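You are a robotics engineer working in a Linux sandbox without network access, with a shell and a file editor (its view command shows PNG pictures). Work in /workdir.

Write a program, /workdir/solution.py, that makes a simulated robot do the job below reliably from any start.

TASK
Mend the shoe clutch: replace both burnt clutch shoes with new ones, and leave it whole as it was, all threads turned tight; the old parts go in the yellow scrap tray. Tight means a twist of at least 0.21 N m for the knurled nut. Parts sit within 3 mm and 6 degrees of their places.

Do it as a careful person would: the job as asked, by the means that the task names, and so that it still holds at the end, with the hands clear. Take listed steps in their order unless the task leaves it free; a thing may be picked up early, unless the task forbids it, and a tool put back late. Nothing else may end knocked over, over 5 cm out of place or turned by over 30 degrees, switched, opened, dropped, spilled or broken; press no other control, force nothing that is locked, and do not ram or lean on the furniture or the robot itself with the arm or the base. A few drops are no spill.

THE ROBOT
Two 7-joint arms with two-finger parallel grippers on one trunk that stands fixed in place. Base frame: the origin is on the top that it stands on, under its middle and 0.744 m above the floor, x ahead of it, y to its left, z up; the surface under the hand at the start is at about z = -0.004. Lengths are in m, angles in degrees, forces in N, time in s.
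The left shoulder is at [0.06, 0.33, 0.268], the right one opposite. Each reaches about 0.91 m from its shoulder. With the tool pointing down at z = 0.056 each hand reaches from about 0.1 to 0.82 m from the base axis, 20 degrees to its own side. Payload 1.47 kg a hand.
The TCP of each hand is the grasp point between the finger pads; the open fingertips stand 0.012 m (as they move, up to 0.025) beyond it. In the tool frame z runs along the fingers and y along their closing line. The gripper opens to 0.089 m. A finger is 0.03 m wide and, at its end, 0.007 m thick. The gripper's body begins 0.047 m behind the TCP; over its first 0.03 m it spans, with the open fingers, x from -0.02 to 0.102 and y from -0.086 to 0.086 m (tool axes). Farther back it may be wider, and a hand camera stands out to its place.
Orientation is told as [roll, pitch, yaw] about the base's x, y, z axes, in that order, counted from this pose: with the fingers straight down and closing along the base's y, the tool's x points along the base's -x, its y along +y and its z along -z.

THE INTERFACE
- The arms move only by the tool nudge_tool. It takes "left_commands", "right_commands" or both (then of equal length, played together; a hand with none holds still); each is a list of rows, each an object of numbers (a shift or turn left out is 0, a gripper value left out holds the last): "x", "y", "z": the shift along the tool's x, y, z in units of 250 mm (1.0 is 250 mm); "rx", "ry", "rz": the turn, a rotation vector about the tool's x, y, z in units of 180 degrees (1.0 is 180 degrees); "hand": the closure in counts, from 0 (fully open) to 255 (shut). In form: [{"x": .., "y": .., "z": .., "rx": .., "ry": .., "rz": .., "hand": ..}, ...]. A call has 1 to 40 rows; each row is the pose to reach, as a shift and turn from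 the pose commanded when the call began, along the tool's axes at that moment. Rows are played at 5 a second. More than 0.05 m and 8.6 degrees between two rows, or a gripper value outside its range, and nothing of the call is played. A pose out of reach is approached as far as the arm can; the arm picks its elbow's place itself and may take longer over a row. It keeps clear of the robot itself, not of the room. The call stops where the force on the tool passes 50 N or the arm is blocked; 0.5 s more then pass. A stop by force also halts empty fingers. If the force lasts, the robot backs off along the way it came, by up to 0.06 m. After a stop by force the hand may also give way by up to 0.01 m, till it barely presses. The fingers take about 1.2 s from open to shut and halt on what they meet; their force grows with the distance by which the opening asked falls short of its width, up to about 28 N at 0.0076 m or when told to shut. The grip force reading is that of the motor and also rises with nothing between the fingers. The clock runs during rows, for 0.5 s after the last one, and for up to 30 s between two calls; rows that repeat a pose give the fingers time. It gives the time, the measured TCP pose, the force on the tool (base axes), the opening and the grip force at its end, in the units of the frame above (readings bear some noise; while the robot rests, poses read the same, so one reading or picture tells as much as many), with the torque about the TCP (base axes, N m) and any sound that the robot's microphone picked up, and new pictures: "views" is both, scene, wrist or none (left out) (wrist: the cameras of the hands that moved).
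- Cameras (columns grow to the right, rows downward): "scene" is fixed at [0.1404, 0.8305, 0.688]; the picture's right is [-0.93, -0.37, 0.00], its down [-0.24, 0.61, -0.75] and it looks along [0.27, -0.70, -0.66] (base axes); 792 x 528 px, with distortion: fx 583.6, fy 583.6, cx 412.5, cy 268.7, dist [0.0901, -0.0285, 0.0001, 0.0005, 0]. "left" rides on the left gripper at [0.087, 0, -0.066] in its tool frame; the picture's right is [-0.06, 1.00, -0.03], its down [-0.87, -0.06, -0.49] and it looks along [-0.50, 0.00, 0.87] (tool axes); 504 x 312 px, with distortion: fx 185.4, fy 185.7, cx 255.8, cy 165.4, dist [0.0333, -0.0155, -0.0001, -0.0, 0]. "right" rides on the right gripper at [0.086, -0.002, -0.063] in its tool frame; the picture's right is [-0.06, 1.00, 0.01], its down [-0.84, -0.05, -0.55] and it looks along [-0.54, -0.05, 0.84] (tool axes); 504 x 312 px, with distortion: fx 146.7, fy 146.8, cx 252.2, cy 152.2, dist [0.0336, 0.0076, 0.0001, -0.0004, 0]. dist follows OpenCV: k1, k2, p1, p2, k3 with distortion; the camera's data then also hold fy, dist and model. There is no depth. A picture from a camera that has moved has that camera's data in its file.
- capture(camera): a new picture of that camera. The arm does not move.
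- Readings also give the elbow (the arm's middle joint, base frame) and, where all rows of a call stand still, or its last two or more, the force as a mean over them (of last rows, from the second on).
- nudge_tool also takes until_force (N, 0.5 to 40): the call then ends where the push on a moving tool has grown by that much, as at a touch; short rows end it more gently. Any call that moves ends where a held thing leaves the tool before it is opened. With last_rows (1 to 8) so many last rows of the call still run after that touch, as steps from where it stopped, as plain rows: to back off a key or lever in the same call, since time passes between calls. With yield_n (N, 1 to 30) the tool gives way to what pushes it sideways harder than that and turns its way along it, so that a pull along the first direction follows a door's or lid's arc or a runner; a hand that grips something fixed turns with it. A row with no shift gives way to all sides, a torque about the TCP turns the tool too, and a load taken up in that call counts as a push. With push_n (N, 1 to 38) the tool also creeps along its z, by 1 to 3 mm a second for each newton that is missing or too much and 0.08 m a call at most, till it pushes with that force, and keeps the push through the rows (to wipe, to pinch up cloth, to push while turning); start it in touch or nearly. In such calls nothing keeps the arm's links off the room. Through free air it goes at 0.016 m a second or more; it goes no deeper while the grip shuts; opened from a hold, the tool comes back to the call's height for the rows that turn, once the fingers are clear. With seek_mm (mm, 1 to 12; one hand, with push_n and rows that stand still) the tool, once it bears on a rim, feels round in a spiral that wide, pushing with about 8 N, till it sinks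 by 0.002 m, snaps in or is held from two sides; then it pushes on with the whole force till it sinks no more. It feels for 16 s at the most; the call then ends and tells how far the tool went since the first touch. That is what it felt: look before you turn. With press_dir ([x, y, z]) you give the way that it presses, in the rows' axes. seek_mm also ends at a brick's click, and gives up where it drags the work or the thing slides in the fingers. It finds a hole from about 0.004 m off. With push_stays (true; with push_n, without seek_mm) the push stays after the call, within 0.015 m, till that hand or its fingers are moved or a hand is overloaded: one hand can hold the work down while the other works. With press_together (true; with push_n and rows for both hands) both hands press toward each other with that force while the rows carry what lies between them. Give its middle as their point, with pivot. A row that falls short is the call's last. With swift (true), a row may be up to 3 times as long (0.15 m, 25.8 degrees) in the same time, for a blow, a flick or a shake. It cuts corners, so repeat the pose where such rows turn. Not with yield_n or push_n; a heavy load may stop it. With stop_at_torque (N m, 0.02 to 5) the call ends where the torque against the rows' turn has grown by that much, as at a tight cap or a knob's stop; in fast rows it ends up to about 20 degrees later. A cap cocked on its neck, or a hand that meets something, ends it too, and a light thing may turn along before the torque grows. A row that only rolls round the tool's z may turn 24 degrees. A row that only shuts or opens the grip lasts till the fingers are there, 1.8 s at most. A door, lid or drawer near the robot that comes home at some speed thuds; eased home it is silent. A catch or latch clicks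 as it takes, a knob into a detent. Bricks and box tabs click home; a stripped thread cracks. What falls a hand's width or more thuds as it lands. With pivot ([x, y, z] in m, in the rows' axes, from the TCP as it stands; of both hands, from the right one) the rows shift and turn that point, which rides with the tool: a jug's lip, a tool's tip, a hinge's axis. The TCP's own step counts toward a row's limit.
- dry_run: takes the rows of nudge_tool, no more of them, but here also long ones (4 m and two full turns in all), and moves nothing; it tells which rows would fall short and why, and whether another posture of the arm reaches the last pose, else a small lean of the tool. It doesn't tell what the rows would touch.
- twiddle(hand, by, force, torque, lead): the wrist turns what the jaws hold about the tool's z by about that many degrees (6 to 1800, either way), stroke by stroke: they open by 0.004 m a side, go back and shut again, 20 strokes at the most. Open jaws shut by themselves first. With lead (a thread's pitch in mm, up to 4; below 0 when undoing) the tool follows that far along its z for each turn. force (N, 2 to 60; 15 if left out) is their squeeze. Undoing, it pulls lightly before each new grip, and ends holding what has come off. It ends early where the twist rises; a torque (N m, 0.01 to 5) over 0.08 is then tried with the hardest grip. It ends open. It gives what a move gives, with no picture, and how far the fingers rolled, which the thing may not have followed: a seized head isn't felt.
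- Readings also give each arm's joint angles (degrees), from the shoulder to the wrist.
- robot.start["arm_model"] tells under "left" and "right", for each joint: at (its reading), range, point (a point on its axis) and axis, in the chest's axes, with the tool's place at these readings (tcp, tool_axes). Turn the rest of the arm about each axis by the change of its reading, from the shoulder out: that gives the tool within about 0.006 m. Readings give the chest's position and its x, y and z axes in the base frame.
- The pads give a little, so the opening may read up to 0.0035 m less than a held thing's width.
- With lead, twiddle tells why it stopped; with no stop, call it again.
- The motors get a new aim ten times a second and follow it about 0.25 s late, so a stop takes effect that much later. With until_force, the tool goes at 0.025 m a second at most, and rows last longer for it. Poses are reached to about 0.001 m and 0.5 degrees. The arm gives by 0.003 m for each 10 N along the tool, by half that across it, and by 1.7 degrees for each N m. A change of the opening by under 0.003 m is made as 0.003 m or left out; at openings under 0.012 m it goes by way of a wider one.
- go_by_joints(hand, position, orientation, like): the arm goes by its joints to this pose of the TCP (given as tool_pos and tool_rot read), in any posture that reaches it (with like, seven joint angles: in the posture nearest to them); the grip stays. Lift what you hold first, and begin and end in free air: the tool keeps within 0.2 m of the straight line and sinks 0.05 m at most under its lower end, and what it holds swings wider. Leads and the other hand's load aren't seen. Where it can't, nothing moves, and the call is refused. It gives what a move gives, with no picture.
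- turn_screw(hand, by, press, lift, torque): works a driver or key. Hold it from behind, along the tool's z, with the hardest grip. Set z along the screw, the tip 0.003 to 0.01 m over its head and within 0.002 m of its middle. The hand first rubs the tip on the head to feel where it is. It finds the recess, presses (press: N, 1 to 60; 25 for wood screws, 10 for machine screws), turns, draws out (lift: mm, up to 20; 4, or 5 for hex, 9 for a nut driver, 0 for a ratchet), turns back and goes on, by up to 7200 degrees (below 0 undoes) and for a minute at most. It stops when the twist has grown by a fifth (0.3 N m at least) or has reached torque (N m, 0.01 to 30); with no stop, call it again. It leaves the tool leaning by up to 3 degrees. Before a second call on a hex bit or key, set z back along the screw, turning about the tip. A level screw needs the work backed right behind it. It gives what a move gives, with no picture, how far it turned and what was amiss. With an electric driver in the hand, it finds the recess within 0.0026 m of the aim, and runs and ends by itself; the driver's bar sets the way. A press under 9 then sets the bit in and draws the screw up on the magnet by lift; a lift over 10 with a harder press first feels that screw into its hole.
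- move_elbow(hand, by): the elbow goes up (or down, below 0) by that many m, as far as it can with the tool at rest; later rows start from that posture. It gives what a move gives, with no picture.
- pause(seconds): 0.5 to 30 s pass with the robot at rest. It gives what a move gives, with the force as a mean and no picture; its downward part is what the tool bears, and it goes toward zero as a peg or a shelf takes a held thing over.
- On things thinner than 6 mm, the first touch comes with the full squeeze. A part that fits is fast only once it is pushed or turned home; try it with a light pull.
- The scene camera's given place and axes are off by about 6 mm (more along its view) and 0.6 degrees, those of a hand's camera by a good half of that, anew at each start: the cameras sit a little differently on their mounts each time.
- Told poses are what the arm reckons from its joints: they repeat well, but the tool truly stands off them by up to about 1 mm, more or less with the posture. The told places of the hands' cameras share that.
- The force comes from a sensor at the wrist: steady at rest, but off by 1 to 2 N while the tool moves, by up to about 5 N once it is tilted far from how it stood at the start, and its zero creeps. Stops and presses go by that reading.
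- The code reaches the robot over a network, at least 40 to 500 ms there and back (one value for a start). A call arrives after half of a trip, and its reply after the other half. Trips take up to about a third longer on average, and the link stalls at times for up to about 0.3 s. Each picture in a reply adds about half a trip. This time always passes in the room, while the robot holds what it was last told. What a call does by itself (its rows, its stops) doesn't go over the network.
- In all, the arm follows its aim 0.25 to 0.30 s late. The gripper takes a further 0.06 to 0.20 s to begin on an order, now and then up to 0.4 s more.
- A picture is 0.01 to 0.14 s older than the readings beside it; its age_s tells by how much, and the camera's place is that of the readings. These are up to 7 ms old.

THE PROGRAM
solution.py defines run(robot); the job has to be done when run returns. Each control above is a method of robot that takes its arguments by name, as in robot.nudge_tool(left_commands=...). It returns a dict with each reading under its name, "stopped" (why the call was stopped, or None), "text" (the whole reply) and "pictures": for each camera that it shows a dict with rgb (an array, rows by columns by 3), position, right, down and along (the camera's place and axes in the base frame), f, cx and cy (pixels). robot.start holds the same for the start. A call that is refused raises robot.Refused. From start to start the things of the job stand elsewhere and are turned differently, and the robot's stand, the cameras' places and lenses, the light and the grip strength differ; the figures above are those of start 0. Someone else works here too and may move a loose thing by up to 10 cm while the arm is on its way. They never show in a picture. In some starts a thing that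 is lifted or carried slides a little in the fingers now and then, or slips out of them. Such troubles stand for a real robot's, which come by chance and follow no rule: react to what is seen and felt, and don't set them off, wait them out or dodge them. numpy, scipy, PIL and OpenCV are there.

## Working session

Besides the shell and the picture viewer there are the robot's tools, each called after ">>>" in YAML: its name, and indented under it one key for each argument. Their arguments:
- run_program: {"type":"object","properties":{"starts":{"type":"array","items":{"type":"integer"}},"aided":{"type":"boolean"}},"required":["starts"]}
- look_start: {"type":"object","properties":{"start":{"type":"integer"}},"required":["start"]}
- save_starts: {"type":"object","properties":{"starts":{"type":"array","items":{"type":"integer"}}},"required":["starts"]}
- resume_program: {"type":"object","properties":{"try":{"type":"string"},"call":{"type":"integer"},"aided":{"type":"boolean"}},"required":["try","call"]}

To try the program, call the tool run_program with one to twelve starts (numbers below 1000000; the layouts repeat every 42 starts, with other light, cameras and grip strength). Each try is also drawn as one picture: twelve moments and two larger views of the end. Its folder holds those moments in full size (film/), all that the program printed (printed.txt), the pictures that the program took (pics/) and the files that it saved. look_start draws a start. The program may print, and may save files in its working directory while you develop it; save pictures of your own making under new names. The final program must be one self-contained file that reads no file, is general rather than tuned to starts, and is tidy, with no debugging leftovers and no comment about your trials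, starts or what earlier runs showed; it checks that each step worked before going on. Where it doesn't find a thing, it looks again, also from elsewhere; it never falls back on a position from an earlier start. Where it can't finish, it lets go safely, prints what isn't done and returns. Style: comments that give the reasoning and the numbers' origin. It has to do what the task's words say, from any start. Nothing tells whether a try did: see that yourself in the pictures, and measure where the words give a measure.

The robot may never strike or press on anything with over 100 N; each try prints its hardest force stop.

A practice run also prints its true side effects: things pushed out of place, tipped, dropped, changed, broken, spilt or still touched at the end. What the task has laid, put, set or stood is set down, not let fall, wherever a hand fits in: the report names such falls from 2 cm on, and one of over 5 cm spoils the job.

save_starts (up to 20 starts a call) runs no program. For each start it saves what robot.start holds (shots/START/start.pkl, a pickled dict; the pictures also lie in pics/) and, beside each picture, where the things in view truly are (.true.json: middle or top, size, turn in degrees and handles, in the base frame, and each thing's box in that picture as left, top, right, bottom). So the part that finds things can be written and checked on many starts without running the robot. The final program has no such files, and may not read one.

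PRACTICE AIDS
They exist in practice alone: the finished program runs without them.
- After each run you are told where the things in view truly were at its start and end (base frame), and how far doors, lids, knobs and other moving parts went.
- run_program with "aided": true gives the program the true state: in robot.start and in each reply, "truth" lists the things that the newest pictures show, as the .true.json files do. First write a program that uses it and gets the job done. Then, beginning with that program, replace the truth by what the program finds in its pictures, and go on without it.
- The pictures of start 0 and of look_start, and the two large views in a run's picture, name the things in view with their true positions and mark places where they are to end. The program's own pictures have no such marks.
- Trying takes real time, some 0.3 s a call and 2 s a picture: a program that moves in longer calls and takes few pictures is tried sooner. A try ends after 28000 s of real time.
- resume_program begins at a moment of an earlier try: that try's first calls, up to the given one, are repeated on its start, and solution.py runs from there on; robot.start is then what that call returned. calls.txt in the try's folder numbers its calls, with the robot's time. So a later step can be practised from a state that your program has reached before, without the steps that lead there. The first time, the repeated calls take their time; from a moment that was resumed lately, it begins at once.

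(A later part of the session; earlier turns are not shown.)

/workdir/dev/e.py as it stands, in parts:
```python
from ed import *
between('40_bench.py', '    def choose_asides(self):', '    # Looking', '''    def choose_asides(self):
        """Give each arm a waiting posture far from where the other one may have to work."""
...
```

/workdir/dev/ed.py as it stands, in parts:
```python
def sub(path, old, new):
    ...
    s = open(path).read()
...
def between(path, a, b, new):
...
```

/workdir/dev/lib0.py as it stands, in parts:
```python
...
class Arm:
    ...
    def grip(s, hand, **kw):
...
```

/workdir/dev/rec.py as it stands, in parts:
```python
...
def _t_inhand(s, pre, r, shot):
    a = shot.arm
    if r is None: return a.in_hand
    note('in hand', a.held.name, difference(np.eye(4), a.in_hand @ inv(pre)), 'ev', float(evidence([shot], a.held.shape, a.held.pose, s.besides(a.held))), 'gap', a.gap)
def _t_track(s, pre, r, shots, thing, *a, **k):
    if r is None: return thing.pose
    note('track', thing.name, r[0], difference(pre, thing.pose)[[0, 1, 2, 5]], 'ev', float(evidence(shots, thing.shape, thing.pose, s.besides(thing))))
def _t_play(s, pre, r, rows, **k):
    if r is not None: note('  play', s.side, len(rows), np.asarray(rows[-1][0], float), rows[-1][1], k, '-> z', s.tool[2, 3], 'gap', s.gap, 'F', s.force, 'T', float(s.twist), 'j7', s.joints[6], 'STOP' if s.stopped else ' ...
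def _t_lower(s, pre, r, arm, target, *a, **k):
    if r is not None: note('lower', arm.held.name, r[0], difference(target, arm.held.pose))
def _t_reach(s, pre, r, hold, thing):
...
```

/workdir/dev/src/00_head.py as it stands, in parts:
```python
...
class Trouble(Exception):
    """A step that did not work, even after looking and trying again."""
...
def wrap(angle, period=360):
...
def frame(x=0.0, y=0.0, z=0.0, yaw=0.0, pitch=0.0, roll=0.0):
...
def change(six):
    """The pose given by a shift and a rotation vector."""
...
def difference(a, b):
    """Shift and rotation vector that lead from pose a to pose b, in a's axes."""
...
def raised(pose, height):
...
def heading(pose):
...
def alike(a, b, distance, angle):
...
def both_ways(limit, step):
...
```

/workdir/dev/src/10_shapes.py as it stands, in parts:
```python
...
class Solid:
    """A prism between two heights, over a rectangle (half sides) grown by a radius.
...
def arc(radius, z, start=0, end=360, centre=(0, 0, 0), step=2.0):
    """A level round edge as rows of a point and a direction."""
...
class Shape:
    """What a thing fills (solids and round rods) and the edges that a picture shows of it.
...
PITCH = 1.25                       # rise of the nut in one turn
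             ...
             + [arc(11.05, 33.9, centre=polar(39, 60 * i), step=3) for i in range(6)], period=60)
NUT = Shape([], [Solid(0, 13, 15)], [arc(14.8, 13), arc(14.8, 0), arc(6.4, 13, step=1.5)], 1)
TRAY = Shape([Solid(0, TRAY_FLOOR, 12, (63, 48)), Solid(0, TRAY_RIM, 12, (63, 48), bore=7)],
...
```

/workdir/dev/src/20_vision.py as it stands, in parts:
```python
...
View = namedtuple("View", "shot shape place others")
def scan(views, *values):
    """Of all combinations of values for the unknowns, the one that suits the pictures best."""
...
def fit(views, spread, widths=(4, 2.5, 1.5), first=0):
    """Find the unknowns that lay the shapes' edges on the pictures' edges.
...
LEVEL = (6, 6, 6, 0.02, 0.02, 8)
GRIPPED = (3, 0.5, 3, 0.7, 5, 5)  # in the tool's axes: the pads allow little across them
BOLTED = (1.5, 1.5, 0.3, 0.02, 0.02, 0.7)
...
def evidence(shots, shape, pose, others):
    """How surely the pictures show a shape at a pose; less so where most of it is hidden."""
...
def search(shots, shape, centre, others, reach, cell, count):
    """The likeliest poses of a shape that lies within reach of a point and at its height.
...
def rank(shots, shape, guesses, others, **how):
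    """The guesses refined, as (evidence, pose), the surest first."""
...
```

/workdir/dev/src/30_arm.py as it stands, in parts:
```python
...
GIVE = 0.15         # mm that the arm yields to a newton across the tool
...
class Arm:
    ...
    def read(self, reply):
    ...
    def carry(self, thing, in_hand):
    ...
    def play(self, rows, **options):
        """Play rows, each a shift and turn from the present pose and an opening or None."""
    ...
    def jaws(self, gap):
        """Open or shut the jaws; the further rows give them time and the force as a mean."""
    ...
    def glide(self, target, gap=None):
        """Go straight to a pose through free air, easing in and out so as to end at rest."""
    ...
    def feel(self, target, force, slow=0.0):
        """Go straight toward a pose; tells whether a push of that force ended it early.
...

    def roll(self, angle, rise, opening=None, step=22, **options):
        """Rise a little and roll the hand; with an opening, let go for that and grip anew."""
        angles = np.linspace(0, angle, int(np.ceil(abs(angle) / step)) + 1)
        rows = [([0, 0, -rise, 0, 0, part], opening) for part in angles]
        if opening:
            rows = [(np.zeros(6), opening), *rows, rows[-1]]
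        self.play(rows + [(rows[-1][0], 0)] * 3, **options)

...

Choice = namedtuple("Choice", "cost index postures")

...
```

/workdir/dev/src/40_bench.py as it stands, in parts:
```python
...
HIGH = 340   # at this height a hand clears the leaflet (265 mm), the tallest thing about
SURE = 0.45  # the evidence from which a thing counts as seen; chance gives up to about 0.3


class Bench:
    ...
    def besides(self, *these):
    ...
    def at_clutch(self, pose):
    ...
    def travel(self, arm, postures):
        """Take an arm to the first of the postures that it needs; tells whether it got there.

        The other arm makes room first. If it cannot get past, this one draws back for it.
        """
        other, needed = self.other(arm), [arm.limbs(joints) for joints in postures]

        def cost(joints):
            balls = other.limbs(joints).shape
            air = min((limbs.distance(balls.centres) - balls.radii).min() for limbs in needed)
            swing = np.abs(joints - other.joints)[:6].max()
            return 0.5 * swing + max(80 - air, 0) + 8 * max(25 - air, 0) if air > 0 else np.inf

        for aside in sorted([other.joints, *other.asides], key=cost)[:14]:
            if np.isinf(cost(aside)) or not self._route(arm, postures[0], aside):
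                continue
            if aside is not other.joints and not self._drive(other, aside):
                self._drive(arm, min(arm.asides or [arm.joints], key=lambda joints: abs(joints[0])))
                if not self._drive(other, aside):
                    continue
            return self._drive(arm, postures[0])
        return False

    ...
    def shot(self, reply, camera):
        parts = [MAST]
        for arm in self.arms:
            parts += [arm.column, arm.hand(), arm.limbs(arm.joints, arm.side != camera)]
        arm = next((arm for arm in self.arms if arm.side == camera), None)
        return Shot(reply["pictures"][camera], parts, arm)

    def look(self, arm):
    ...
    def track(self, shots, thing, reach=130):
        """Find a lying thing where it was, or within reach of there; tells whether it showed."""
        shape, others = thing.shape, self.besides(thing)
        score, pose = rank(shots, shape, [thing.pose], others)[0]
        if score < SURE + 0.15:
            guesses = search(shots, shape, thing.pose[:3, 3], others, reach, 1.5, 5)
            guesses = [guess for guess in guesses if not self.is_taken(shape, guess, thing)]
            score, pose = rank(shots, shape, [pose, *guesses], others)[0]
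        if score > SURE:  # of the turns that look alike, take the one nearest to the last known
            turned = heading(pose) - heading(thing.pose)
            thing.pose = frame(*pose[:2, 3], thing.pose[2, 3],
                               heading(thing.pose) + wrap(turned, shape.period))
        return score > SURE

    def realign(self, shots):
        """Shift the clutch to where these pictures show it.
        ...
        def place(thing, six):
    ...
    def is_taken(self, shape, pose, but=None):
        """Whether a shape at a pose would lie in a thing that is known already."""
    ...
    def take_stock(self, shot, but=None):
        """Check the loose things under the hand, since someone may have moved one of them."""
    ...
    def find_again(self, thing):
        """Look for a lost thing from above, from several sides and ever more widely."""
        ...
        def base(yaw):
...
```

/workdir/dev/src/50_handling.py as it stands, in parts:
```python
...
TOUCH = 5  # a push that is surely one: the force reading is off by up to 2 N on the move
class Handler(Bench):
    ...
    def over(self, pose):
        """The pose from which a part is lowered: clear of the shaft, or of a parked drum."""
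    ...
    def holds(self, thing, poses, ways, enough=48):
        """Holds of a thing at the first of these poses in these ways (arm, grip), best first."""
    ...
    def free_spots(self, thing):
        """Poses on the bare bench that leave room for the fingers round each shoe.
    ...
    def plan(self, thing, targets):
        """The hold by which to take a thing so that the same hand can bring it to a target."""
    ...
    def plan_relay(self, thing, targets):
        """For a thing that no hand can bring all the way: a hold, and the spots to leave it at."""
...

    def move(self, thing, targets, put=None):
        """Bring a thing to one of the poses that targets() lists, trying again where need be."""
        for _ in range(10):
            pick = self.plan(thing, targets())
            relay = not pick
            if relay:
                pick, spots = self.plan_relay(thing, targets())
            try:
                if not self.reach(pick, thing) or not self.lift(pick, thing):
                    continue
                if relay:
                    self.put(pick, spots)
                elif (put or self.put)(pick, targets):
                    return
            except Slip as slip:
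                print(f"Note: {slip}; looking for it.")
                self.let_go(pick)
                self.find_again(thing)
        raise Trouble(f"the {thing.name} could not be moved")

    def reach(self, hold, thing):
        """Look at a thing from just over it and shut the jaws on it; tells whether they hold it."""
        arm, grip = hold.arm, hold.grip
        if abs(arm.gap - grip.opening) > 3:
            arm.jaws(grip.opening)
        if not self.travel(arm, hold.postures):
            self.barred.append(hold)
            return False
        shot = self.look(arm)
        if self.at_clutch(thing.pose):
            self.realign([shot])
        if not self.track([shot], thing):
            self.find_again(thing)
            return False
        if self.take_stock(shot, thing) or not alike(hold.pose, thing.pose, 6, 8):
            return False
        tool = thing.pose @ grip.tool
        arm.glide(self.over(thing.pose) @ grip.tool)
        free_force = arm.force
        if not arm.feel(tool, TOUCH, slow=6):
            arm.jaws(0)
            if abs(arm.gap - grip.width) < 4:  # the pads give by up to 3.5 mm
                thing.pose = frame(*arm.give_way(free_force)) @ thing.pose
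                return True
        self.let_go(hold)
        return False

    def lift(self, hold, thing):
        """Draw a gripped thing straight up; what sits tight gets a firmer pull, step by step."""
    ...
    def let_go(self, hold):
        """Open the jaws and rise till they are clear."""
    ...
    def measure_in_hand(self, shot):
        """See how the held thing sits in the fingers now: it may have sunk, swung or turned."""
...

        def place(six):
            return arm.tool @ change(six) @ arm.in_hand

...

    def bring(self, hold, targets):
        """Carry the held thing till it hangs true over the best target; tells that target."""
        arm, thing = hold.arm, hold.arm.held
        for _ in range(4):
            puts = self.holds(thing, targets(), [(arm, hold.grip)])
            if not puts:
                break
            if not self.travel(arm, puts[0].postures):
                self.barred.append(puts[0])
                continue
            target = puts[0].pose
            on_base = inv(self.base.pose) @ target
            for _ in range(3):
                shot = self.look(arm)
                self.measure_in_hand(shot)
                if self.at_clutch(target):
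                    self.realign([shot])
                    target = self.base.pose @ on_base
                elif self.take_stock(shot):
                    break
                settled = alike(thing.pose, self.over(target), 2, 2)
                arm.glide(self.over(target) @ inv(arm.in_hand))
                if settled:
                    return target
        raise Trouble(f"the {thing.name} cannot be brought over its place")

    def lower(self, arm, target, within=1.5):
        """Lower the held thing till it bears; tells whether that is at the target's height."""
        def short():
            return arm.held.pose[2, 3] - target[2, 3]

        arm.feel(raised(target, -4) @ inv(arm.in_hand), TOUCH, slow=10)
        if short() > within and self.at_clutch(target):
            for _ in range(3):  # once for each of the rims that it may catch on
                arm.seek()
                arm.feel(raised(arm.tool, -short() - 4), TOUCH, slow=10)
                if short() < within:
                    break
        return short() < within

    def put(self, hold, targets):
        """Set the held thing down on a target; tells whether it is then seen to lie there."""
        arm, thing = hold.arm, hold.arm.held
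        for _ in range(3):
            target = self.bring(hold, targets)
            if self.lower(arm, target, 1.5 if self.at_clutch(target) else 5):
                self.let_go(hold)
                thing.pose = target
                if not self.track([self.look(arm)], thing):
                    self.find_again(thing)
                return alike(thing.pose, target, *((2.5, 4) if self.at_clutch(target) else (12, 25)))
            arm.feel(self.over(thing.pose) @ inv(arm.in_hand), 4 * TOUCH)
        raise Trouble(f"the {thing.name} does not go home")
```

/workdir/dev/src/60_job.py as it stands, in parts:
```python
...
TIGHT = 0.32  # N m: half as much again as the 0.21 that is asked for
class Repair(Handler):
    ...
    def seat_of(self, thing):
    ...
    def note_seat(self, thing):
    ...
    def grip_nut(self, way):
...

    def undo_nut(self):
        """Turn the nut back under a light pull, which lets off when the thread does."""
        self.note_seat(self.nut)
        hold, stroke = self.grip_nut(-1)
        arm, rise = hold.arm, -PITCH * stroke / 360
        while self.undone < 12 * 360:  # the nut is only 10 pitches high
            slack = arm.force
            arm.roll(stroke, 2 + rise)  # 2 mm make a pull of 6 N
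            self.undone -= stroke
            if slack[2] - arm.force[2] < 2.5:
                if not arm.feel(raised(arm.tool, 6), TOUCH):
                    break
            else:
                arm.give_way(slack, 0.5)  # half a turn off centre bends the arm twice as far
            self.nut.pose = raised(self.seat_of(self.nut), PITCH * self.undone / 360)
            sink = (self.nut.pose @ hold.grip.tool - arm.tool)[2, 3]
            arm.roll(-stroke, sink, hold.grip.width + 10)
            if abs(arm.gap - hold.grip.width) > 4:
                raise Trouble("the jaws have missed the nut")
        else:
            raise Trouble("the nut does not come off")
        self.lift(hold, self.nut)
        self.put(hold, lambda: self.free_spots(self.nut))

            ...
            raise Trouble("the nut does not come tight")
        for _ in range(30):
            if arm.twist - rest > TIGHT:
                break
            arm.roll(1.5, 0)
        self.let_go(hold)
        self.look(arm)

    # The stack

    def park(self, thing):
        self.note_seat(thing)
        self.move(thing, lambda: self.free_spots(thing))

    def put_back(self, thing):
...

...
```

```bash
cd /workdir/dev && cat > e1.py <<'E'
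from ed import *
sub('10_shapes.py','NUT = Shape([], [Solid(0, 13, 15)], [arc(14.8, 13), arc(14.8, 0), arc(6.4, 13, step=1.5)], 1)',
 'NUT = Shape([], [Solid(0, 12.8, 14.6)], [arc(14.1, 13), arc(14.5, 0.7), arc(6.2, 13, step=1.5)], 1)')
sub('40_bench.py','''SURE = 0.45  # the evidence from which a thing counts as seen; chance gives up to about 0.3
''','''SURE = 0.45  # the evidence from which a thing counts as seen; chance gives up to about 0.3
PLAIN = 0.6  # the same for the best of a whole search in one picture, where chance has more tries
''')
between('40_bench.py','        if score < SURE + 0.15:','        if score > SURE:  # of the turns','''        if score < PLAIN:
            guesses = search(shots, shape, thing.pose[:3, 3], others, reach, 1.5, 5)
            moved = [pair for pair in rank(shots, shape, guesses, others)
                     if pair[0] > PLAIN and not self.is_taken(shape, pair[1], thing)]
            score, pose = moved[0] if moved else (score, pose)
''')
between('50_handling.py','    def move(self','    def reach(self','''    def move(self, thing, targets):
        """Bring a thing to one of the poses that targets() lists, trying again where need be."""
        for _ in range(10):
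            pick, goal = self.plan(thing, targets()), targets
            if not pick:
                pick, goal = self.plan_relay(thing, targets())
            if self.reach(pick, thing) and self.deliver(pick, thing, goal) and goal is targets:
                return
        raise Trouble(f"the {thing.name} could not be moved")

    def deliver(self, hold, thing, targets):
        """Take a gripped thing to a target, or else set it aside; tells whether it got there."""
        try:
            if self.lift(hold, thing) and self.put(hold, targets):
                return True
            if hold.arm.held:
                self.put(hold, lambda: self.free_spots(thing))
        except Slip as slip:
            print(f"Note: {slip}; looking for it.")
            self.let_go(hold)
            thing.pose = frame(*thing.pose[:2, 3], self.level, heading(thing.pose))
            self.find_again(thing)
        if hold.arm.held:
            raise Trouble(f"there is no place for the {thing.name}")
        return False

''')
between('50_handling.py','    def bring(self','    def lower(self','''    def bring(self, hold, targets):
        """Carry the held thing till it hangs true over the best target; tells that, or None."""
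        arm, thing = hold.arm, hold.arm.held
        for _ in range(4):
            puts = self.holds(thing, targets(), [(arm, hold.grip)])
            if not puts:
                break
            if not self.travel(arm, puts[0].postures):
                self.barred.append(puts[0])
                continue
            target = puts[0].pose
            on_base = inv(self.base.pose) @ target
            for _ in range(3):
                shot = self.look(arm)
                self.measure_in_hand(shot)
                if self.at_clutch(target):
                    self.realign([shot])
                    target = self.base.pose @ on_base
                elif self.take_stock(shot):
                    break
                settled = alike(thing.pose, self.over(target), 2, 2)
                arm.glide(self.over(target) @ inv(arm.in_hand))
                if settled:
                    return target
        return None

''')
sub('50_handling.py','''            target = self.bring(hold, targets)
            if self.lower(''','''            target = self.bring(hold, targets)
            if target is None:
                break
            if self.lower(''')
sub('50_handling.py','''        raise Trouble(f"the {thing.name} does not go home")''','''        return False''')
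between('60_job.py','    def undo_nut(self','    # The stack','''    def regrip_nut(self, hold, stroke, turned):
        """Let go, roll back by the stroke, and grip the nut at the height that it has reached."""
        arm = hold.arm
        self.nut.pose = raised(self.nut.pose, -PITCH * turned / 360)
        arm.jaws(hold.grip.opening)
        arm.roll(-stroke, (self.nut.pose @ hold.grip.tool - arm.tool)[2, 3])
        if abs(arm.gap - hold.grip.width) > 4:
            raise Trouble("the jaws have missed the nut")

    def undo_nut(self):
        """Turn the nut back under a light pull, which lets off when the thread does."""
        self.note_seat(self.nut)
        hold, stroke = self.grip_nut(-1)
        arm, free_force = hold.arm, hold.arm.force
        while self.undone < 12 * 360:  # the nut is only 10 pitches high
            arm.roll(stroke, 2 - PITCH * stroke / 360)  # 2 mm make a pull of 6 N
            self.undone -= stroke
            if free_force[2] - arm.force[2] < 2.5 and not arm.feel(raised(arm.tool, 6), TOUCH):
                break
            self.regrip_nut(hold, stroke, stroke)
            arm.give_way(free_force)
        else:
            raise Trouble("the nut does not come off")
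        if not self.deliver(hold, self.nut, lambda: self.free_spots(self.nut)):
            self.move(self.nut, lambda: self.free_spots(self.nut))

    def do_up_nut(self):
        def thread_start():
            pose = raised(self.seat_of(self.nut), PITCH * self.undone / 360)
            return [pose @ frame(yaw=yaw) for yaw in range(0, 360, 30)]

        self.move(self.nut, thread_start)
        hold, stroke = self.grip_nut(1)
        arm, sink, done = hold.arm, PITCH * stroke / 360, 0
        free_force = arm.force
        while done < self.undone + 3 * 360:
            rest = arm.twist
            arm.roll(stroke, -1 - sink, step=22 if done + stroke < self.undone - 360 else 6,
                     stop_at_torque=0.1)
            if arm.stopped:
                break
            done += stroke
            self.regrip_nut(hold, stroke, stroke * (done <= self.undone))
            arm.give_way(free_force)
        else:
            raise Trouble("the nut does not come tight")
        for _ in range(30):
            if arm.twist - rest > TIGHT:
                break
            arm.roll(1.5, 0)
        self.let_go(hold)
        self.look(arm)

''')
between('30_arm.py','    def roll(self','Choice = namedtuple','''    def roll(self, angle, rise, step=22, **options):
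        """Rise a little and roll the hand round its axis; then shut the jaws, if they are open."""
        angles = np.linspace(0, angle, int(np.ceil(abs(angle) / step)) + 1)
        rows = [([0, 0, -rise, 0, 0, part], None) for part in [*angles, angle]]
        self.play(rows + [(rows[-1][0], 0)] * 3, **options)

    def give_way(self, free_force):
        """Step aside as far as the arm is bent by a level push; tells the step."""
        step = np.r_[GIVE * (self.force - free_force)[:2], 0]
        if norm(step) > 0.4:
            self.glide(frame(*step) @ self.tool)
        return step


''')
sub('60_job.py','''        for arm in self.arms:
            if arm.tool[2, 3] < self.level + 160:
''','''        """Set down on the spot whatever is still held, and draw the hands up from the work."""
        for arm in self.arms:
            if arm.held:
                drop, arm.held = arm.held.pose[2, 3] - self.level + 4, None
                arm.feel(raised(arm.tool, -drop), TOUCH, slow=10)
            arm.jaws(arm.gap + 10)
            if arm.tool[2, 3] < self.level + 160:
''')
between('50_handling.py','        def place(six):\n            return arm.tool','    def bring','''        def place(values):
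            return arm.tool @ change(values[:6]) @ arm.in_hand @ np.diag([1 + values[6]] * 3 + [1])

        others = self.besides(thing)
        views = [View(shot, thing.shape, place, others)]
        shifts, turns = both_ways(4.5, 1.5), both_ways(8, 4) if thing.shape.period > 20 else [0]
        first = scan(views, shifts, [0], shifts, [0], both_ways(12, 3), turns, [0])
        # Edges seem up to 0.3 mm off. A seventh unknown, the size, keeps that from passing as depth.
        spread = GRIPPED + (0.3 / thing.shape.radius,)
        fits = [fit(views, spread, (2.5, 1.5, 1.5), guess) for guess in (0, first)]
        score, values = max(((evidence([shot], thing.shape, place(values), others), values)
                             for values in fits), key=lambda pair: pair[0])
        if score > SURE:
            arm.carry(thing, change(values[:6]) @ arm.in_hand)

''')
sub('20_vision.py','GRIPPED = (3, 0.5, 3, 0.7, 5, 5)','GRIPPED = (1, 0.3, 1.5, 0.5, 3, 3)')
E
python3 e1.py && cat >> rec.py <<'E'
def _truth_of(thing):
    best = None
    for t in REC.truth or []:
        if 'centre' in t and thing.name.split()[-1] in t['name']:
            c = np.array(t['centre']) * 1000; d = norm(c[:2] - thing.pose[:2, 3])
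            if best is None or d < best[0]: best = d, np.r_[c[:2] - thing.pose[:2, 3], t['foot_top_z'][0] * 1000 - thing.pose[2, 3]], wrap(t['yaw'] - heading(thing.pose), min(thing.shape.period, 30)), (t['foot_top_z'][1] - t['foot_top_z'][0]) * 1000
    return best and ('| true-est', best[1], 'yaw %.1f h %.0f' % best[2:]) or ()
E
python3 - <<'E'
import re
p='/workdir/dev/rec.py'; s=open(p).read()
s=s.replace("'gap', a.gap)\n","'gap', a.gap, *_truth_of(a.held))\n").replace("thing.pose, s.besides(thing))))\n","thing.pose, s.besides(thing))), *_truth_of(thing))\n").replace("difference(target, arm.held.pose))","difference(target, arm.held.pose), *_truth_of(arm.held))")
open(p,'w').write(s)
E
cd .. && dev/build.sh dev/rec.py
```

```text
1848 lines
```

>>> run_program:
  starts: [1]
  aided: true

```text
start 1: the program ran to its end; ended at 711 s after 284 calls; force stops 0; side effects: none; picture: runs/022_start1/film.png
truly, at the start (base frame, m): side plate middle [0.279, 0.164, 0.057], turned -146.0 degrees; clutch drum middle [0.28, 0.164, 0.055], turned -146.0 degrees; relined clutch shoe middle [0.188, 0.063, 0.006], turned 48.0 degrees; relined clutch shoe middle [0.165, -0.001, 0.006], turned 54.0 degrees; relined clutch shoe middle [0.26, 0.193, 0.04], turned 124.0 degrees; knurled nut middle [0.28, 0.164, 0.086], turned -146.0 degrees; yellow scrap tray top [0.506, 0.355, 0.0], turned -135.0 degrees; leaflet middle [0.466, -0.033, 0.129], turned -150.0 degrees; yellow scrap tray middle [0.506, 0.355, 0.01], turned -135.0 degrees
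truly, at the end (base frame, m): side plate middle [0.279, 0.164, 0.057], turned -146.0 degrees; clutch drum middle [0.28, 0.164, 0.055], turned -147.0 degrees; relined clutch shoe middle [0.314, 0.166, 0.04], turned 4.0 degrees; relined clutch shoe middle [0.264, 0.133, 0.04], turned -116.0 degrees; relined clutch shoe middle [0.26, 0.193, 0.04], turned 124.0 degrees; knurled nut middle [0.28, 0.164, 0.086], turned -36.0 degrees; burnt clutch shoe middle [0.49, 0.371, 0.01], turned 136.0 degrees; burnt clutch shoe middle [0.523, 0.338, 0.01], turned -47.0 degrees; yellow scrap tray top [0.506, 0.355, 0.0], turned -135.0 degrees; leaflet middle [0.466, -0.033, 0.129], turned -150.0 degrees; yellow scrap tray middle [0.506, 0.355, 0.01], turned -135.0 degrees
The clutch is mended.
```

```bash
cd /workdir; grep -v "  play" runs/022_start1/notes.txt | grep -v "track.*False" | cut -c1-170 | sed 's/  */ /g'
```

```text
[30] t=65.0 REACH nut left cost 8.53 [279. 164.1 79.54]
[33] t=72.2 realign left [ 0.4 0.32 -0.13] -0.10 -> [279.4 164.42 -3.89]
[33] t=72.2 track nut True [-1.28 -0.35 0. -0.01] ev 0.71 | true-est [ 1.47 0.58 -0.41] yaw 0.5 h 13
[36] t=79.2 reached True nut left cost 8.53 [278.8 163.16 79.41]
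[77] t=206.6 in hand nut [ 0.06 -0.03 0.71 0.04 2.5 -0.03] ev 0.69 gap 29.70 | true-est [-1.38 -1.67 -2.39] yaw -0.1 h 14
[79] t=208.3 in hand nut [-0.37 -0. -0.12 -0.02 0.35 0.03] ev 0.70 gap 29.70 | true-est [-0.48 -1.29 -2.4 ] yaw 0.0 h 14
[80] t=210.0 BROUGHT [412.74 109.45 -3.89] -160.00
[81] t=214.5 lower nut True [-0.66 -0.08 2.09 0.07 -0.24 -0.01] | true-est [-1.32 -0.75 -2.2 ] yaw 0.0 h 13
[84] t=219.6 track nut True [ 1.32 -0.41 0. -0.01] ev 0.91 | true-est [ 0.64 -0.38 -0.11] yaw 0.0 h 13
[84] t=219.6 REACH drum right cost 10.44 [279.4 164.42 31.81]
[88] t=227.4 realign right [-0.8 -0.56 0.05] -0.10 -> [278.6 163.86 -3.84]
[88] t=227.4 track drum True [0.04 0.01 0. 0.1 ] ev 0.91 | true-est [1.37 0.11 0.14] yaw 0.5 h 47
[88] t=227.4 track nut True [ 0.59 0.04 0. -0. ] ev 0.74 | true-est [ 1.18 -0.15 -0.11] yaw 0.0 h 13
[88] t=227.4 track new shoe True [-0.44 0.04 -0. 0. ] ev 0.79 | true-est [ 1.63 -0.7 -0.43] yaw -0.5 h 20
[88] t=227.4 track new shoe True [-0.88 -0.01 -0. -0.3 ] ev 0.77 | true-est [ 1.28 -0.36 -0.27] yaw 0.5 h 20
[91] t=235.8 reached True drum right cost 10.44 [278.88 163.65 31.86]
[95] t=243.9 in hand drum [-0.26 -0.06 -0.3 0.09 -0.99 0.56] ev 0.75 gap 30.80 | true-est [ 0.63 0.2 -0.61] yaw 0.7 h 48
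[96] t=247.5 BROUGHT [483.81 180.89 -3.84] 40.00
[97] t=252.1 lower drum True [ 0.04 0.53 0.13 0.22 -0.06 0.05] | true-est [ 0.5 -0.33 -0.29] yaw -0.0 h 47
[100] t=257.3 track drum True [0.38 0.65 0. 0.34] ev 0.88 | true-est [ 0.32 -0.64 -0.16] yaw -0.3 h 47
[104] t=264.7 realign right [0.31 0.15 0.04] -0.20 -> [278.92 164.01 -3.8 ]
[104] t=264.7 REACH side plate right cost 31.09 [278.92 164.01 50.2 ]
[106] t=267.2 realign right [0.36 0.05 0.03] -0.03 -> [279.27 164.05 -3.77]
[106] t=267.2 track side plate True [-0.01 0.02 0. 0.03] ev 0.81 | true-est [-0.27 -0.03 -0.23] yaw 0.4 h 13
[106] t=267.2 track nut True [-0.26 0.19 0. 0. ] ev 0.85 | true-est [ 0.87 -0.06 -0.11] yaw 0.0 h 13
[106] t=267.2 track new shoe True [ 0.83 -0.33 0. 0.02] ev 0.94 | true-est [ 0.84 -1.11 -0.43] yaw -0.5 h 20
[109] t=275.8 reached True side plate right cost 31.09 [279.25 163.91 50.23]
[114] t=285.0 in hand side plate [ 0.15 -0.33 -0.12 0.11 0.18 -0.46] ev 0.85 gap 33.90 | true-est [ 0.22 -0.04 -1.06] yaw -0.4 h 14
[114] t=285.0 track new shoe True [-0.59 -0.57 0. -0.14] ev 0.86 | true-est [ 0.8 -0.29 -0.43] yaw -0.3 h 20
[114] t=285.0 track new shoe True [ 0.8 -0.81 0. 0.4 ] ev 0.84 | true-est [ 0.15 -0.52 -0.27] yaw 0.1 h 20
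[115] t=286.9 BROUGHT [ 90.66 158.9 -3.77] 120.00
[116] t=291.5 lower side plate True [ 0.52 -1.19 0.13 -0.12 -0.19 -0.03] | true-est [-0.43 0.05 -0.35] yaw 0.0 h 13
[119] t=296.6 track side plate True [ 1.1 -1.39 0. -0.36] ev 0.84 | true-est [-0.32 0.45 -0.23] yaw 0.4 h 13
[124] t=306.1 realign right [-0.29 0.05 0.39] -0.05 -> [278.99 164.11 -3.38]
[124] t=306.1 REACH burnt shoe left cost 25.09 [263.4 132.77 30.62]
[129] t=317.4 realign left [ 0.46 -0.3 -0.26] 0.02 -> [279.45 163.8 -3.64]
[129] t=317.4 track burnt shoe True [-0.06 -0.11 0. 0.15] ev 0.53 | true-est [ 1.2 1.43 -0.36] yaw 0.3 h 20
[129] t=317.4 track nut True [-0.41 0.19 0. 0. ] ev 0.75 | true-est [ 0.43 -0.01 -0.11] yaw 0.0 h 13
[129] t=317.4 track new shoe True [ 0.64 0.25 0. -0.15] ev 0.87 | true-est [ 0.57 -0.93 -0.43] yaw -0.2 h 20
[129] t=317.4 track new shoe True [ 0.52 0.23 0. -0.27] ev 0.83 | true-est [ 0.04 -1.08 -0.27] yaw 0.3 h 20
[129] t=317.4 track side plate True [ 0.28 0.23 0. -0.01] ev 0.81 | true-est [ 0.02 0.31 -0.23] yaw 0.4 h 13
[132] t=326.8 reached True burnt shoe left cost 25.09 [263.72 132.69 30.36]
[136] t=336.4 in hand burnt shoe [-0.98 0.23 -0.34 0.19 0.38 0.08] ev 0.74 gap 77.30 | true-est [ 1.06 -1.84 -0.38] yaw -0.3 h 20
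[136] t=336.4 track tray True [-0.21 -0.2 0. -0.49] ev 0.96 | true-est [ 0.58 -0.24 -0.31] yaw -0.1 h 28
[137] t=338.7 BROUGHT [488.28 372.33 0.31] 135.58
[138] t=343.1 lower burnt shoe True [-0.35 -0.41 -0.03 -0.19 0.18 0.25] | true-est [ 1.18 -1.38 -0.28] yaw 0.2 h 20
[141] t=348.1 track burnt shoe True [ 0.01 -0.15 0. 0.3 ] ev 0.82 | true-est [ 1.62 -1.45 -0.31] yaw 0.1 h 20
[141] t=348.1 REACH burnt shoe left cost 90.36 [314.38 165.98 30.36]
[144] t=352.8 realign left [-0.47 0.32 -0.12] -0.11 -> [278.98 164.12 -3.76]
[144] t=352.8 track burnt shoe True [-0.08 -0.03 0. 0.29] ev 0.72 | true-est [-0.84 -0.2 -0.24] yaw 0.3 h 20
[144] t=352.8 track new shoe True [-0.44 -0.07 0. 0.43] ev 0.81 | true-est [ 0.81 -0.55 -0.43] yaw -0.6 h 20
[144] t=352.8 track new shoe True [-0.77 -0.06 0. 0.1 ] ev 0.71 | true-est [ 0.44 -0.42 -0.27] yaw 0.2 h 20
[144] t=352.8 track side plate True [ 0.54 0.4 0. -0.52] ev 0.63 | true-est [ 0.64 0.04 -0.23] yaw 0.9 h 13
[147] t=361.8 reached True burnt shoe left cost 90.36 [313.86 166.24 30.24]
[151] t=369.6 in hand burnt shoe [-0.59 0.1 0.22 -0.19 -1.19 0.06] ev 0.76 gap 77.30 | true-est [ 1.24 -1.05 -3.25] yaw -0.1 h 26
[151] t=369.6 track tray True [ 0.08 2.59 0. -0.18] ev 0.93 | true-est [ 2.36 -2.13 -0.31] yaw 0.1 h 28
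[151] t=369.6 track burnt shoe True [0.8 0.02 0. 0.11] ev 0.79 | true-est [ 2.21 -1.99 -0.31] yaw 0.0 h 20
[152] t=371.9 BROUGHT [522.42 338.3 2.98] -44.91
[153] t=376.3 lower burnt shoe True [-0.27 0.23 -0.75 0.05 0.19 -0.44] | true-est [ 0.69 -0.72 -2.27] yaw 0.4 h 24
[156] t=381.3 track burnt shoe True [ 0.5 -0.07 0.07 -3.08] ev 0.26 | true-est [ 0.28 0.1 -2.98] yaw 1.0 h 20
[156] t=381.3 REACH new shoe left cost 20.15 [187.19 63.55 -3.57]
[159] t=386.1 track new shoe True [ 0.26 -0.29 0. -0.11] ev 0.84 | true-est [ 0.42 -0.56 -0.43] yaw -0.5 h 20
[159] t=386.1 track new shoe True [ 0.74 -0.42 0. 0.3 ] ev 0.93 | true-est [-0.33 -0.76 -0.27] yaw -0.1 h 20
[159] t=386.1 track side plate True [-0.65 -0.97 0. 0.63] ev 0.94 | true-est [-0.53 0.14 -0.23] yaw 0.3 h 13
[162] t=394.5 reached True new shoe left cost 20.15 [187.46 63.71 -3.57]
[166] t=401.6 in hand new shoe [-0.37 -0.18 0.21 -0.15 0.04 0.23] ev 0.83 gap 77.30 | true-est [ 0.07 -0.49 -0.13] yaw -0.3 h 20
[166] t=401.6 realign left [ 0.65 -0.06 -0.09] 0.24 -> [279.64 164.07 -3.85]
[167] t=403.5 BROUGHT [314.56 166.32 30.15] 3.70
[168] t=408.5 lower new shoe True [-0.13 -0.05 0.78 0.25 0.14 0.08] | true-est [-0.43 -0.27 -0.93] yaw 0.2 h 20
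[171] t=414.1 track new shoe True [-0.36 -0.03 0. -0.08] ev 0.73 | true-est [-0.21 -0.27 -0.15] yaw 0.4 h 20
[171] t=414.1 REACH new shoe left cost 20.79 [165.33 -0.24 -3.73]
[174] t=418.5 track new shoe True [ 0.04 0.04 0. -0.03] ev 0.84 | true-est [-0.32 -0.82 -0.27] yaw -0.0 h 20
[174] t=418.5 track side plate True [ 0.51 -0.27 0. -0.15] ev 0.90 | true-est [-0.51 -0.43 -0.23] yaw 0.4 h 13
[177] t=426.6 reached True new shoe left cost 20.79 [165.25 -0.06 -3.73]
[180] t=434.2 in hand new shoe [-0.07 -0.39 0.09 0.21 -0. 0.14] ev 0.87 gap 77.30 | true-est [0.05 0.45 0.06] yaw 0.4 h 20
[180] t=434.2 realign left [-0.09 -0.15 0.01] -0.04 -> [279.54 163.92 -3.84]
[181] t=436.2 BROUGHT [264.01 132.55 30.16] -116.34
[182] t=441.4 lower new shoe True [-0.55 -0.47 0.09 0.19 0.4 0.3 ] | true-est [ 0.16 -0.25 -0.25] yaw 0.0 h 21
[185] t=447.3 track new shoe True [-0.71 -0.26 0. 0.49] ev 0.80 | true-est [-0.09 -0.3 -0.16] yaw -0.1 h 20
[185] t=447.3 REACH side plate right cost 6.18 [ 91.51 161.43 -3.77]
[189] t=455.7 track side plate True [-0.73 1.31 0. -0.05] ev 0.88 | true-est [ 0.27 0.85 -0.23] yaw 0.5 h 13
[192] t=463.4 reached True side plate right cost 6.18 [ 90.76 160. -3.77]
[196] t=471.1 in hand side plate [-0.28 0.01 0.61 -0.05 -0.29 0.1 ] ev 0.71 gap 32.90 | true-est [ 0.2 -0.02 -0.63] yaw 0.4 h 13
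[196] t=471.1 realign right [-0.76 -0.02 0.08] -0.13 -> [278.79 163.9 -3.76]
[197] t=473.8 BROUGHT [278.79 163.9 50.24] 123.52
[198] t=478.3 lower side plate True [-0.38 0.07 0.48 -0.09 -0.08 0.08] | true-est [ 0.06 0.45 -0.73] yaw 0.4 h 13
[201] t=483.4 track side plate True [0.21 0. 0. 0.06] ev 0.76 | true-est [ 0.34 -0.07 -0.24] yaw 0.4 h 13
[201] t=483.4 REACH drum right cost 11.69 [483.68 181.64 -3.84]
[203] t=485.8 track drum True [-0.44 -0.09 0. -0.03] ev 0.91 | true-est [ 0.6 -0.28 -0.16] yaw -0.3 h 47
[203] t=485.8 track nut True [ 1.25 -0.51 0. -0. ] ev 0.81 | true-est [ 1.78 -0.06 -0.11] yaw 0.0 h 13
[206] t=495.3 reached True drum right cost 11.69 [483.38 181.21 -3.84]
[211] t=502.7 in hand drum [ 0.65 0.38 0.75 -0.28 -0.46 -0.15] ev 0.74 gap 30.80 | true-est [ 0.94 0.82 -0.06] yaw -0.2 h 47
[211] t=502.7 realign right [ 0.12 0.02 -0.01] -0.05 -> [278.91 163.92 -3.76]
[212] t=504.6 BROUGHT [278.91 163.92 31.94] 33.06
[213] t=509.7 lower drum True [ 0.17 -0.99 -0.88 -0.28 -0.01 -0.31] | true-est [0.41 0.81 0.94] yaw 0.3 h 48
[216] t=515.6 track drum True [ 0.38 0.32 0. -0.41] ev 0.90 | true-est [ 0.95 -0.4 0.06] yaw 0.4 h 47
[216] t=515.6 REACH nut right cost 4.31 [410.22 109.06 -3.89]
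[218] t=517.5 track nut True [-0.39 0.1 0. -0.01] ev 0.90 | true-est [ 1.38 -0.1 -0.11] yaw 0.0 h 13
[221] t=525.2 reached True nut right cost 4.31 [410.62 109.15 -3.89]
[225] t=531.1 in hand nut [-0.29 -0.36 -0.51 0.37 0.93 -0.1 ] ev 0.63 gap 29.00 | true-est [-0.56 -0.87 -1.19] yaw 0.1 h 13
[225] t=531.1 realign right [ 0.22 -0.26 -0.12] -0.02 -> [279.12 163.66 -3.88]
[226] t=532.9 BROUGHT [279.12 163.66 87.32] -146.96
[227] t=535.8 lower nut True [-0.08 -0.67 0.47 -0.08 0. -0.04] | true-est [ 1.18 -0.26 -0.79] yaw -0.0 h 13
[230] t=539.5 track nut True [ 0.17 -0.4 0. -0. ] ev 0.60 | true-est [ 1.24 0.09 -0.32] yaw -0.0 h 13
[230] t=539.5 REACH nut right cost 13.49 [278.76 163.91 87.32]
[233] t=544.7 realign right [ 0.34 -0.19 -0.04] 0.13 -> [279.46 163.47 -3.93]
[233] t=544.7 track nut True [ 0.25 -0.18 0. -0. ] ev 0.80 | true-est [ 1.2 0.27 -0.27] yaw -0.2 h 13
[236] t=550.7 reached True nut right cost 13.49 [278.8 163.73 87.27]
[273] t=690.1 nudge_tool stopped in row 14 (right hand): the torque grew by the amount asked; the commanded pose is now the measured one
[284] t=710.4 cpu 38 s
```

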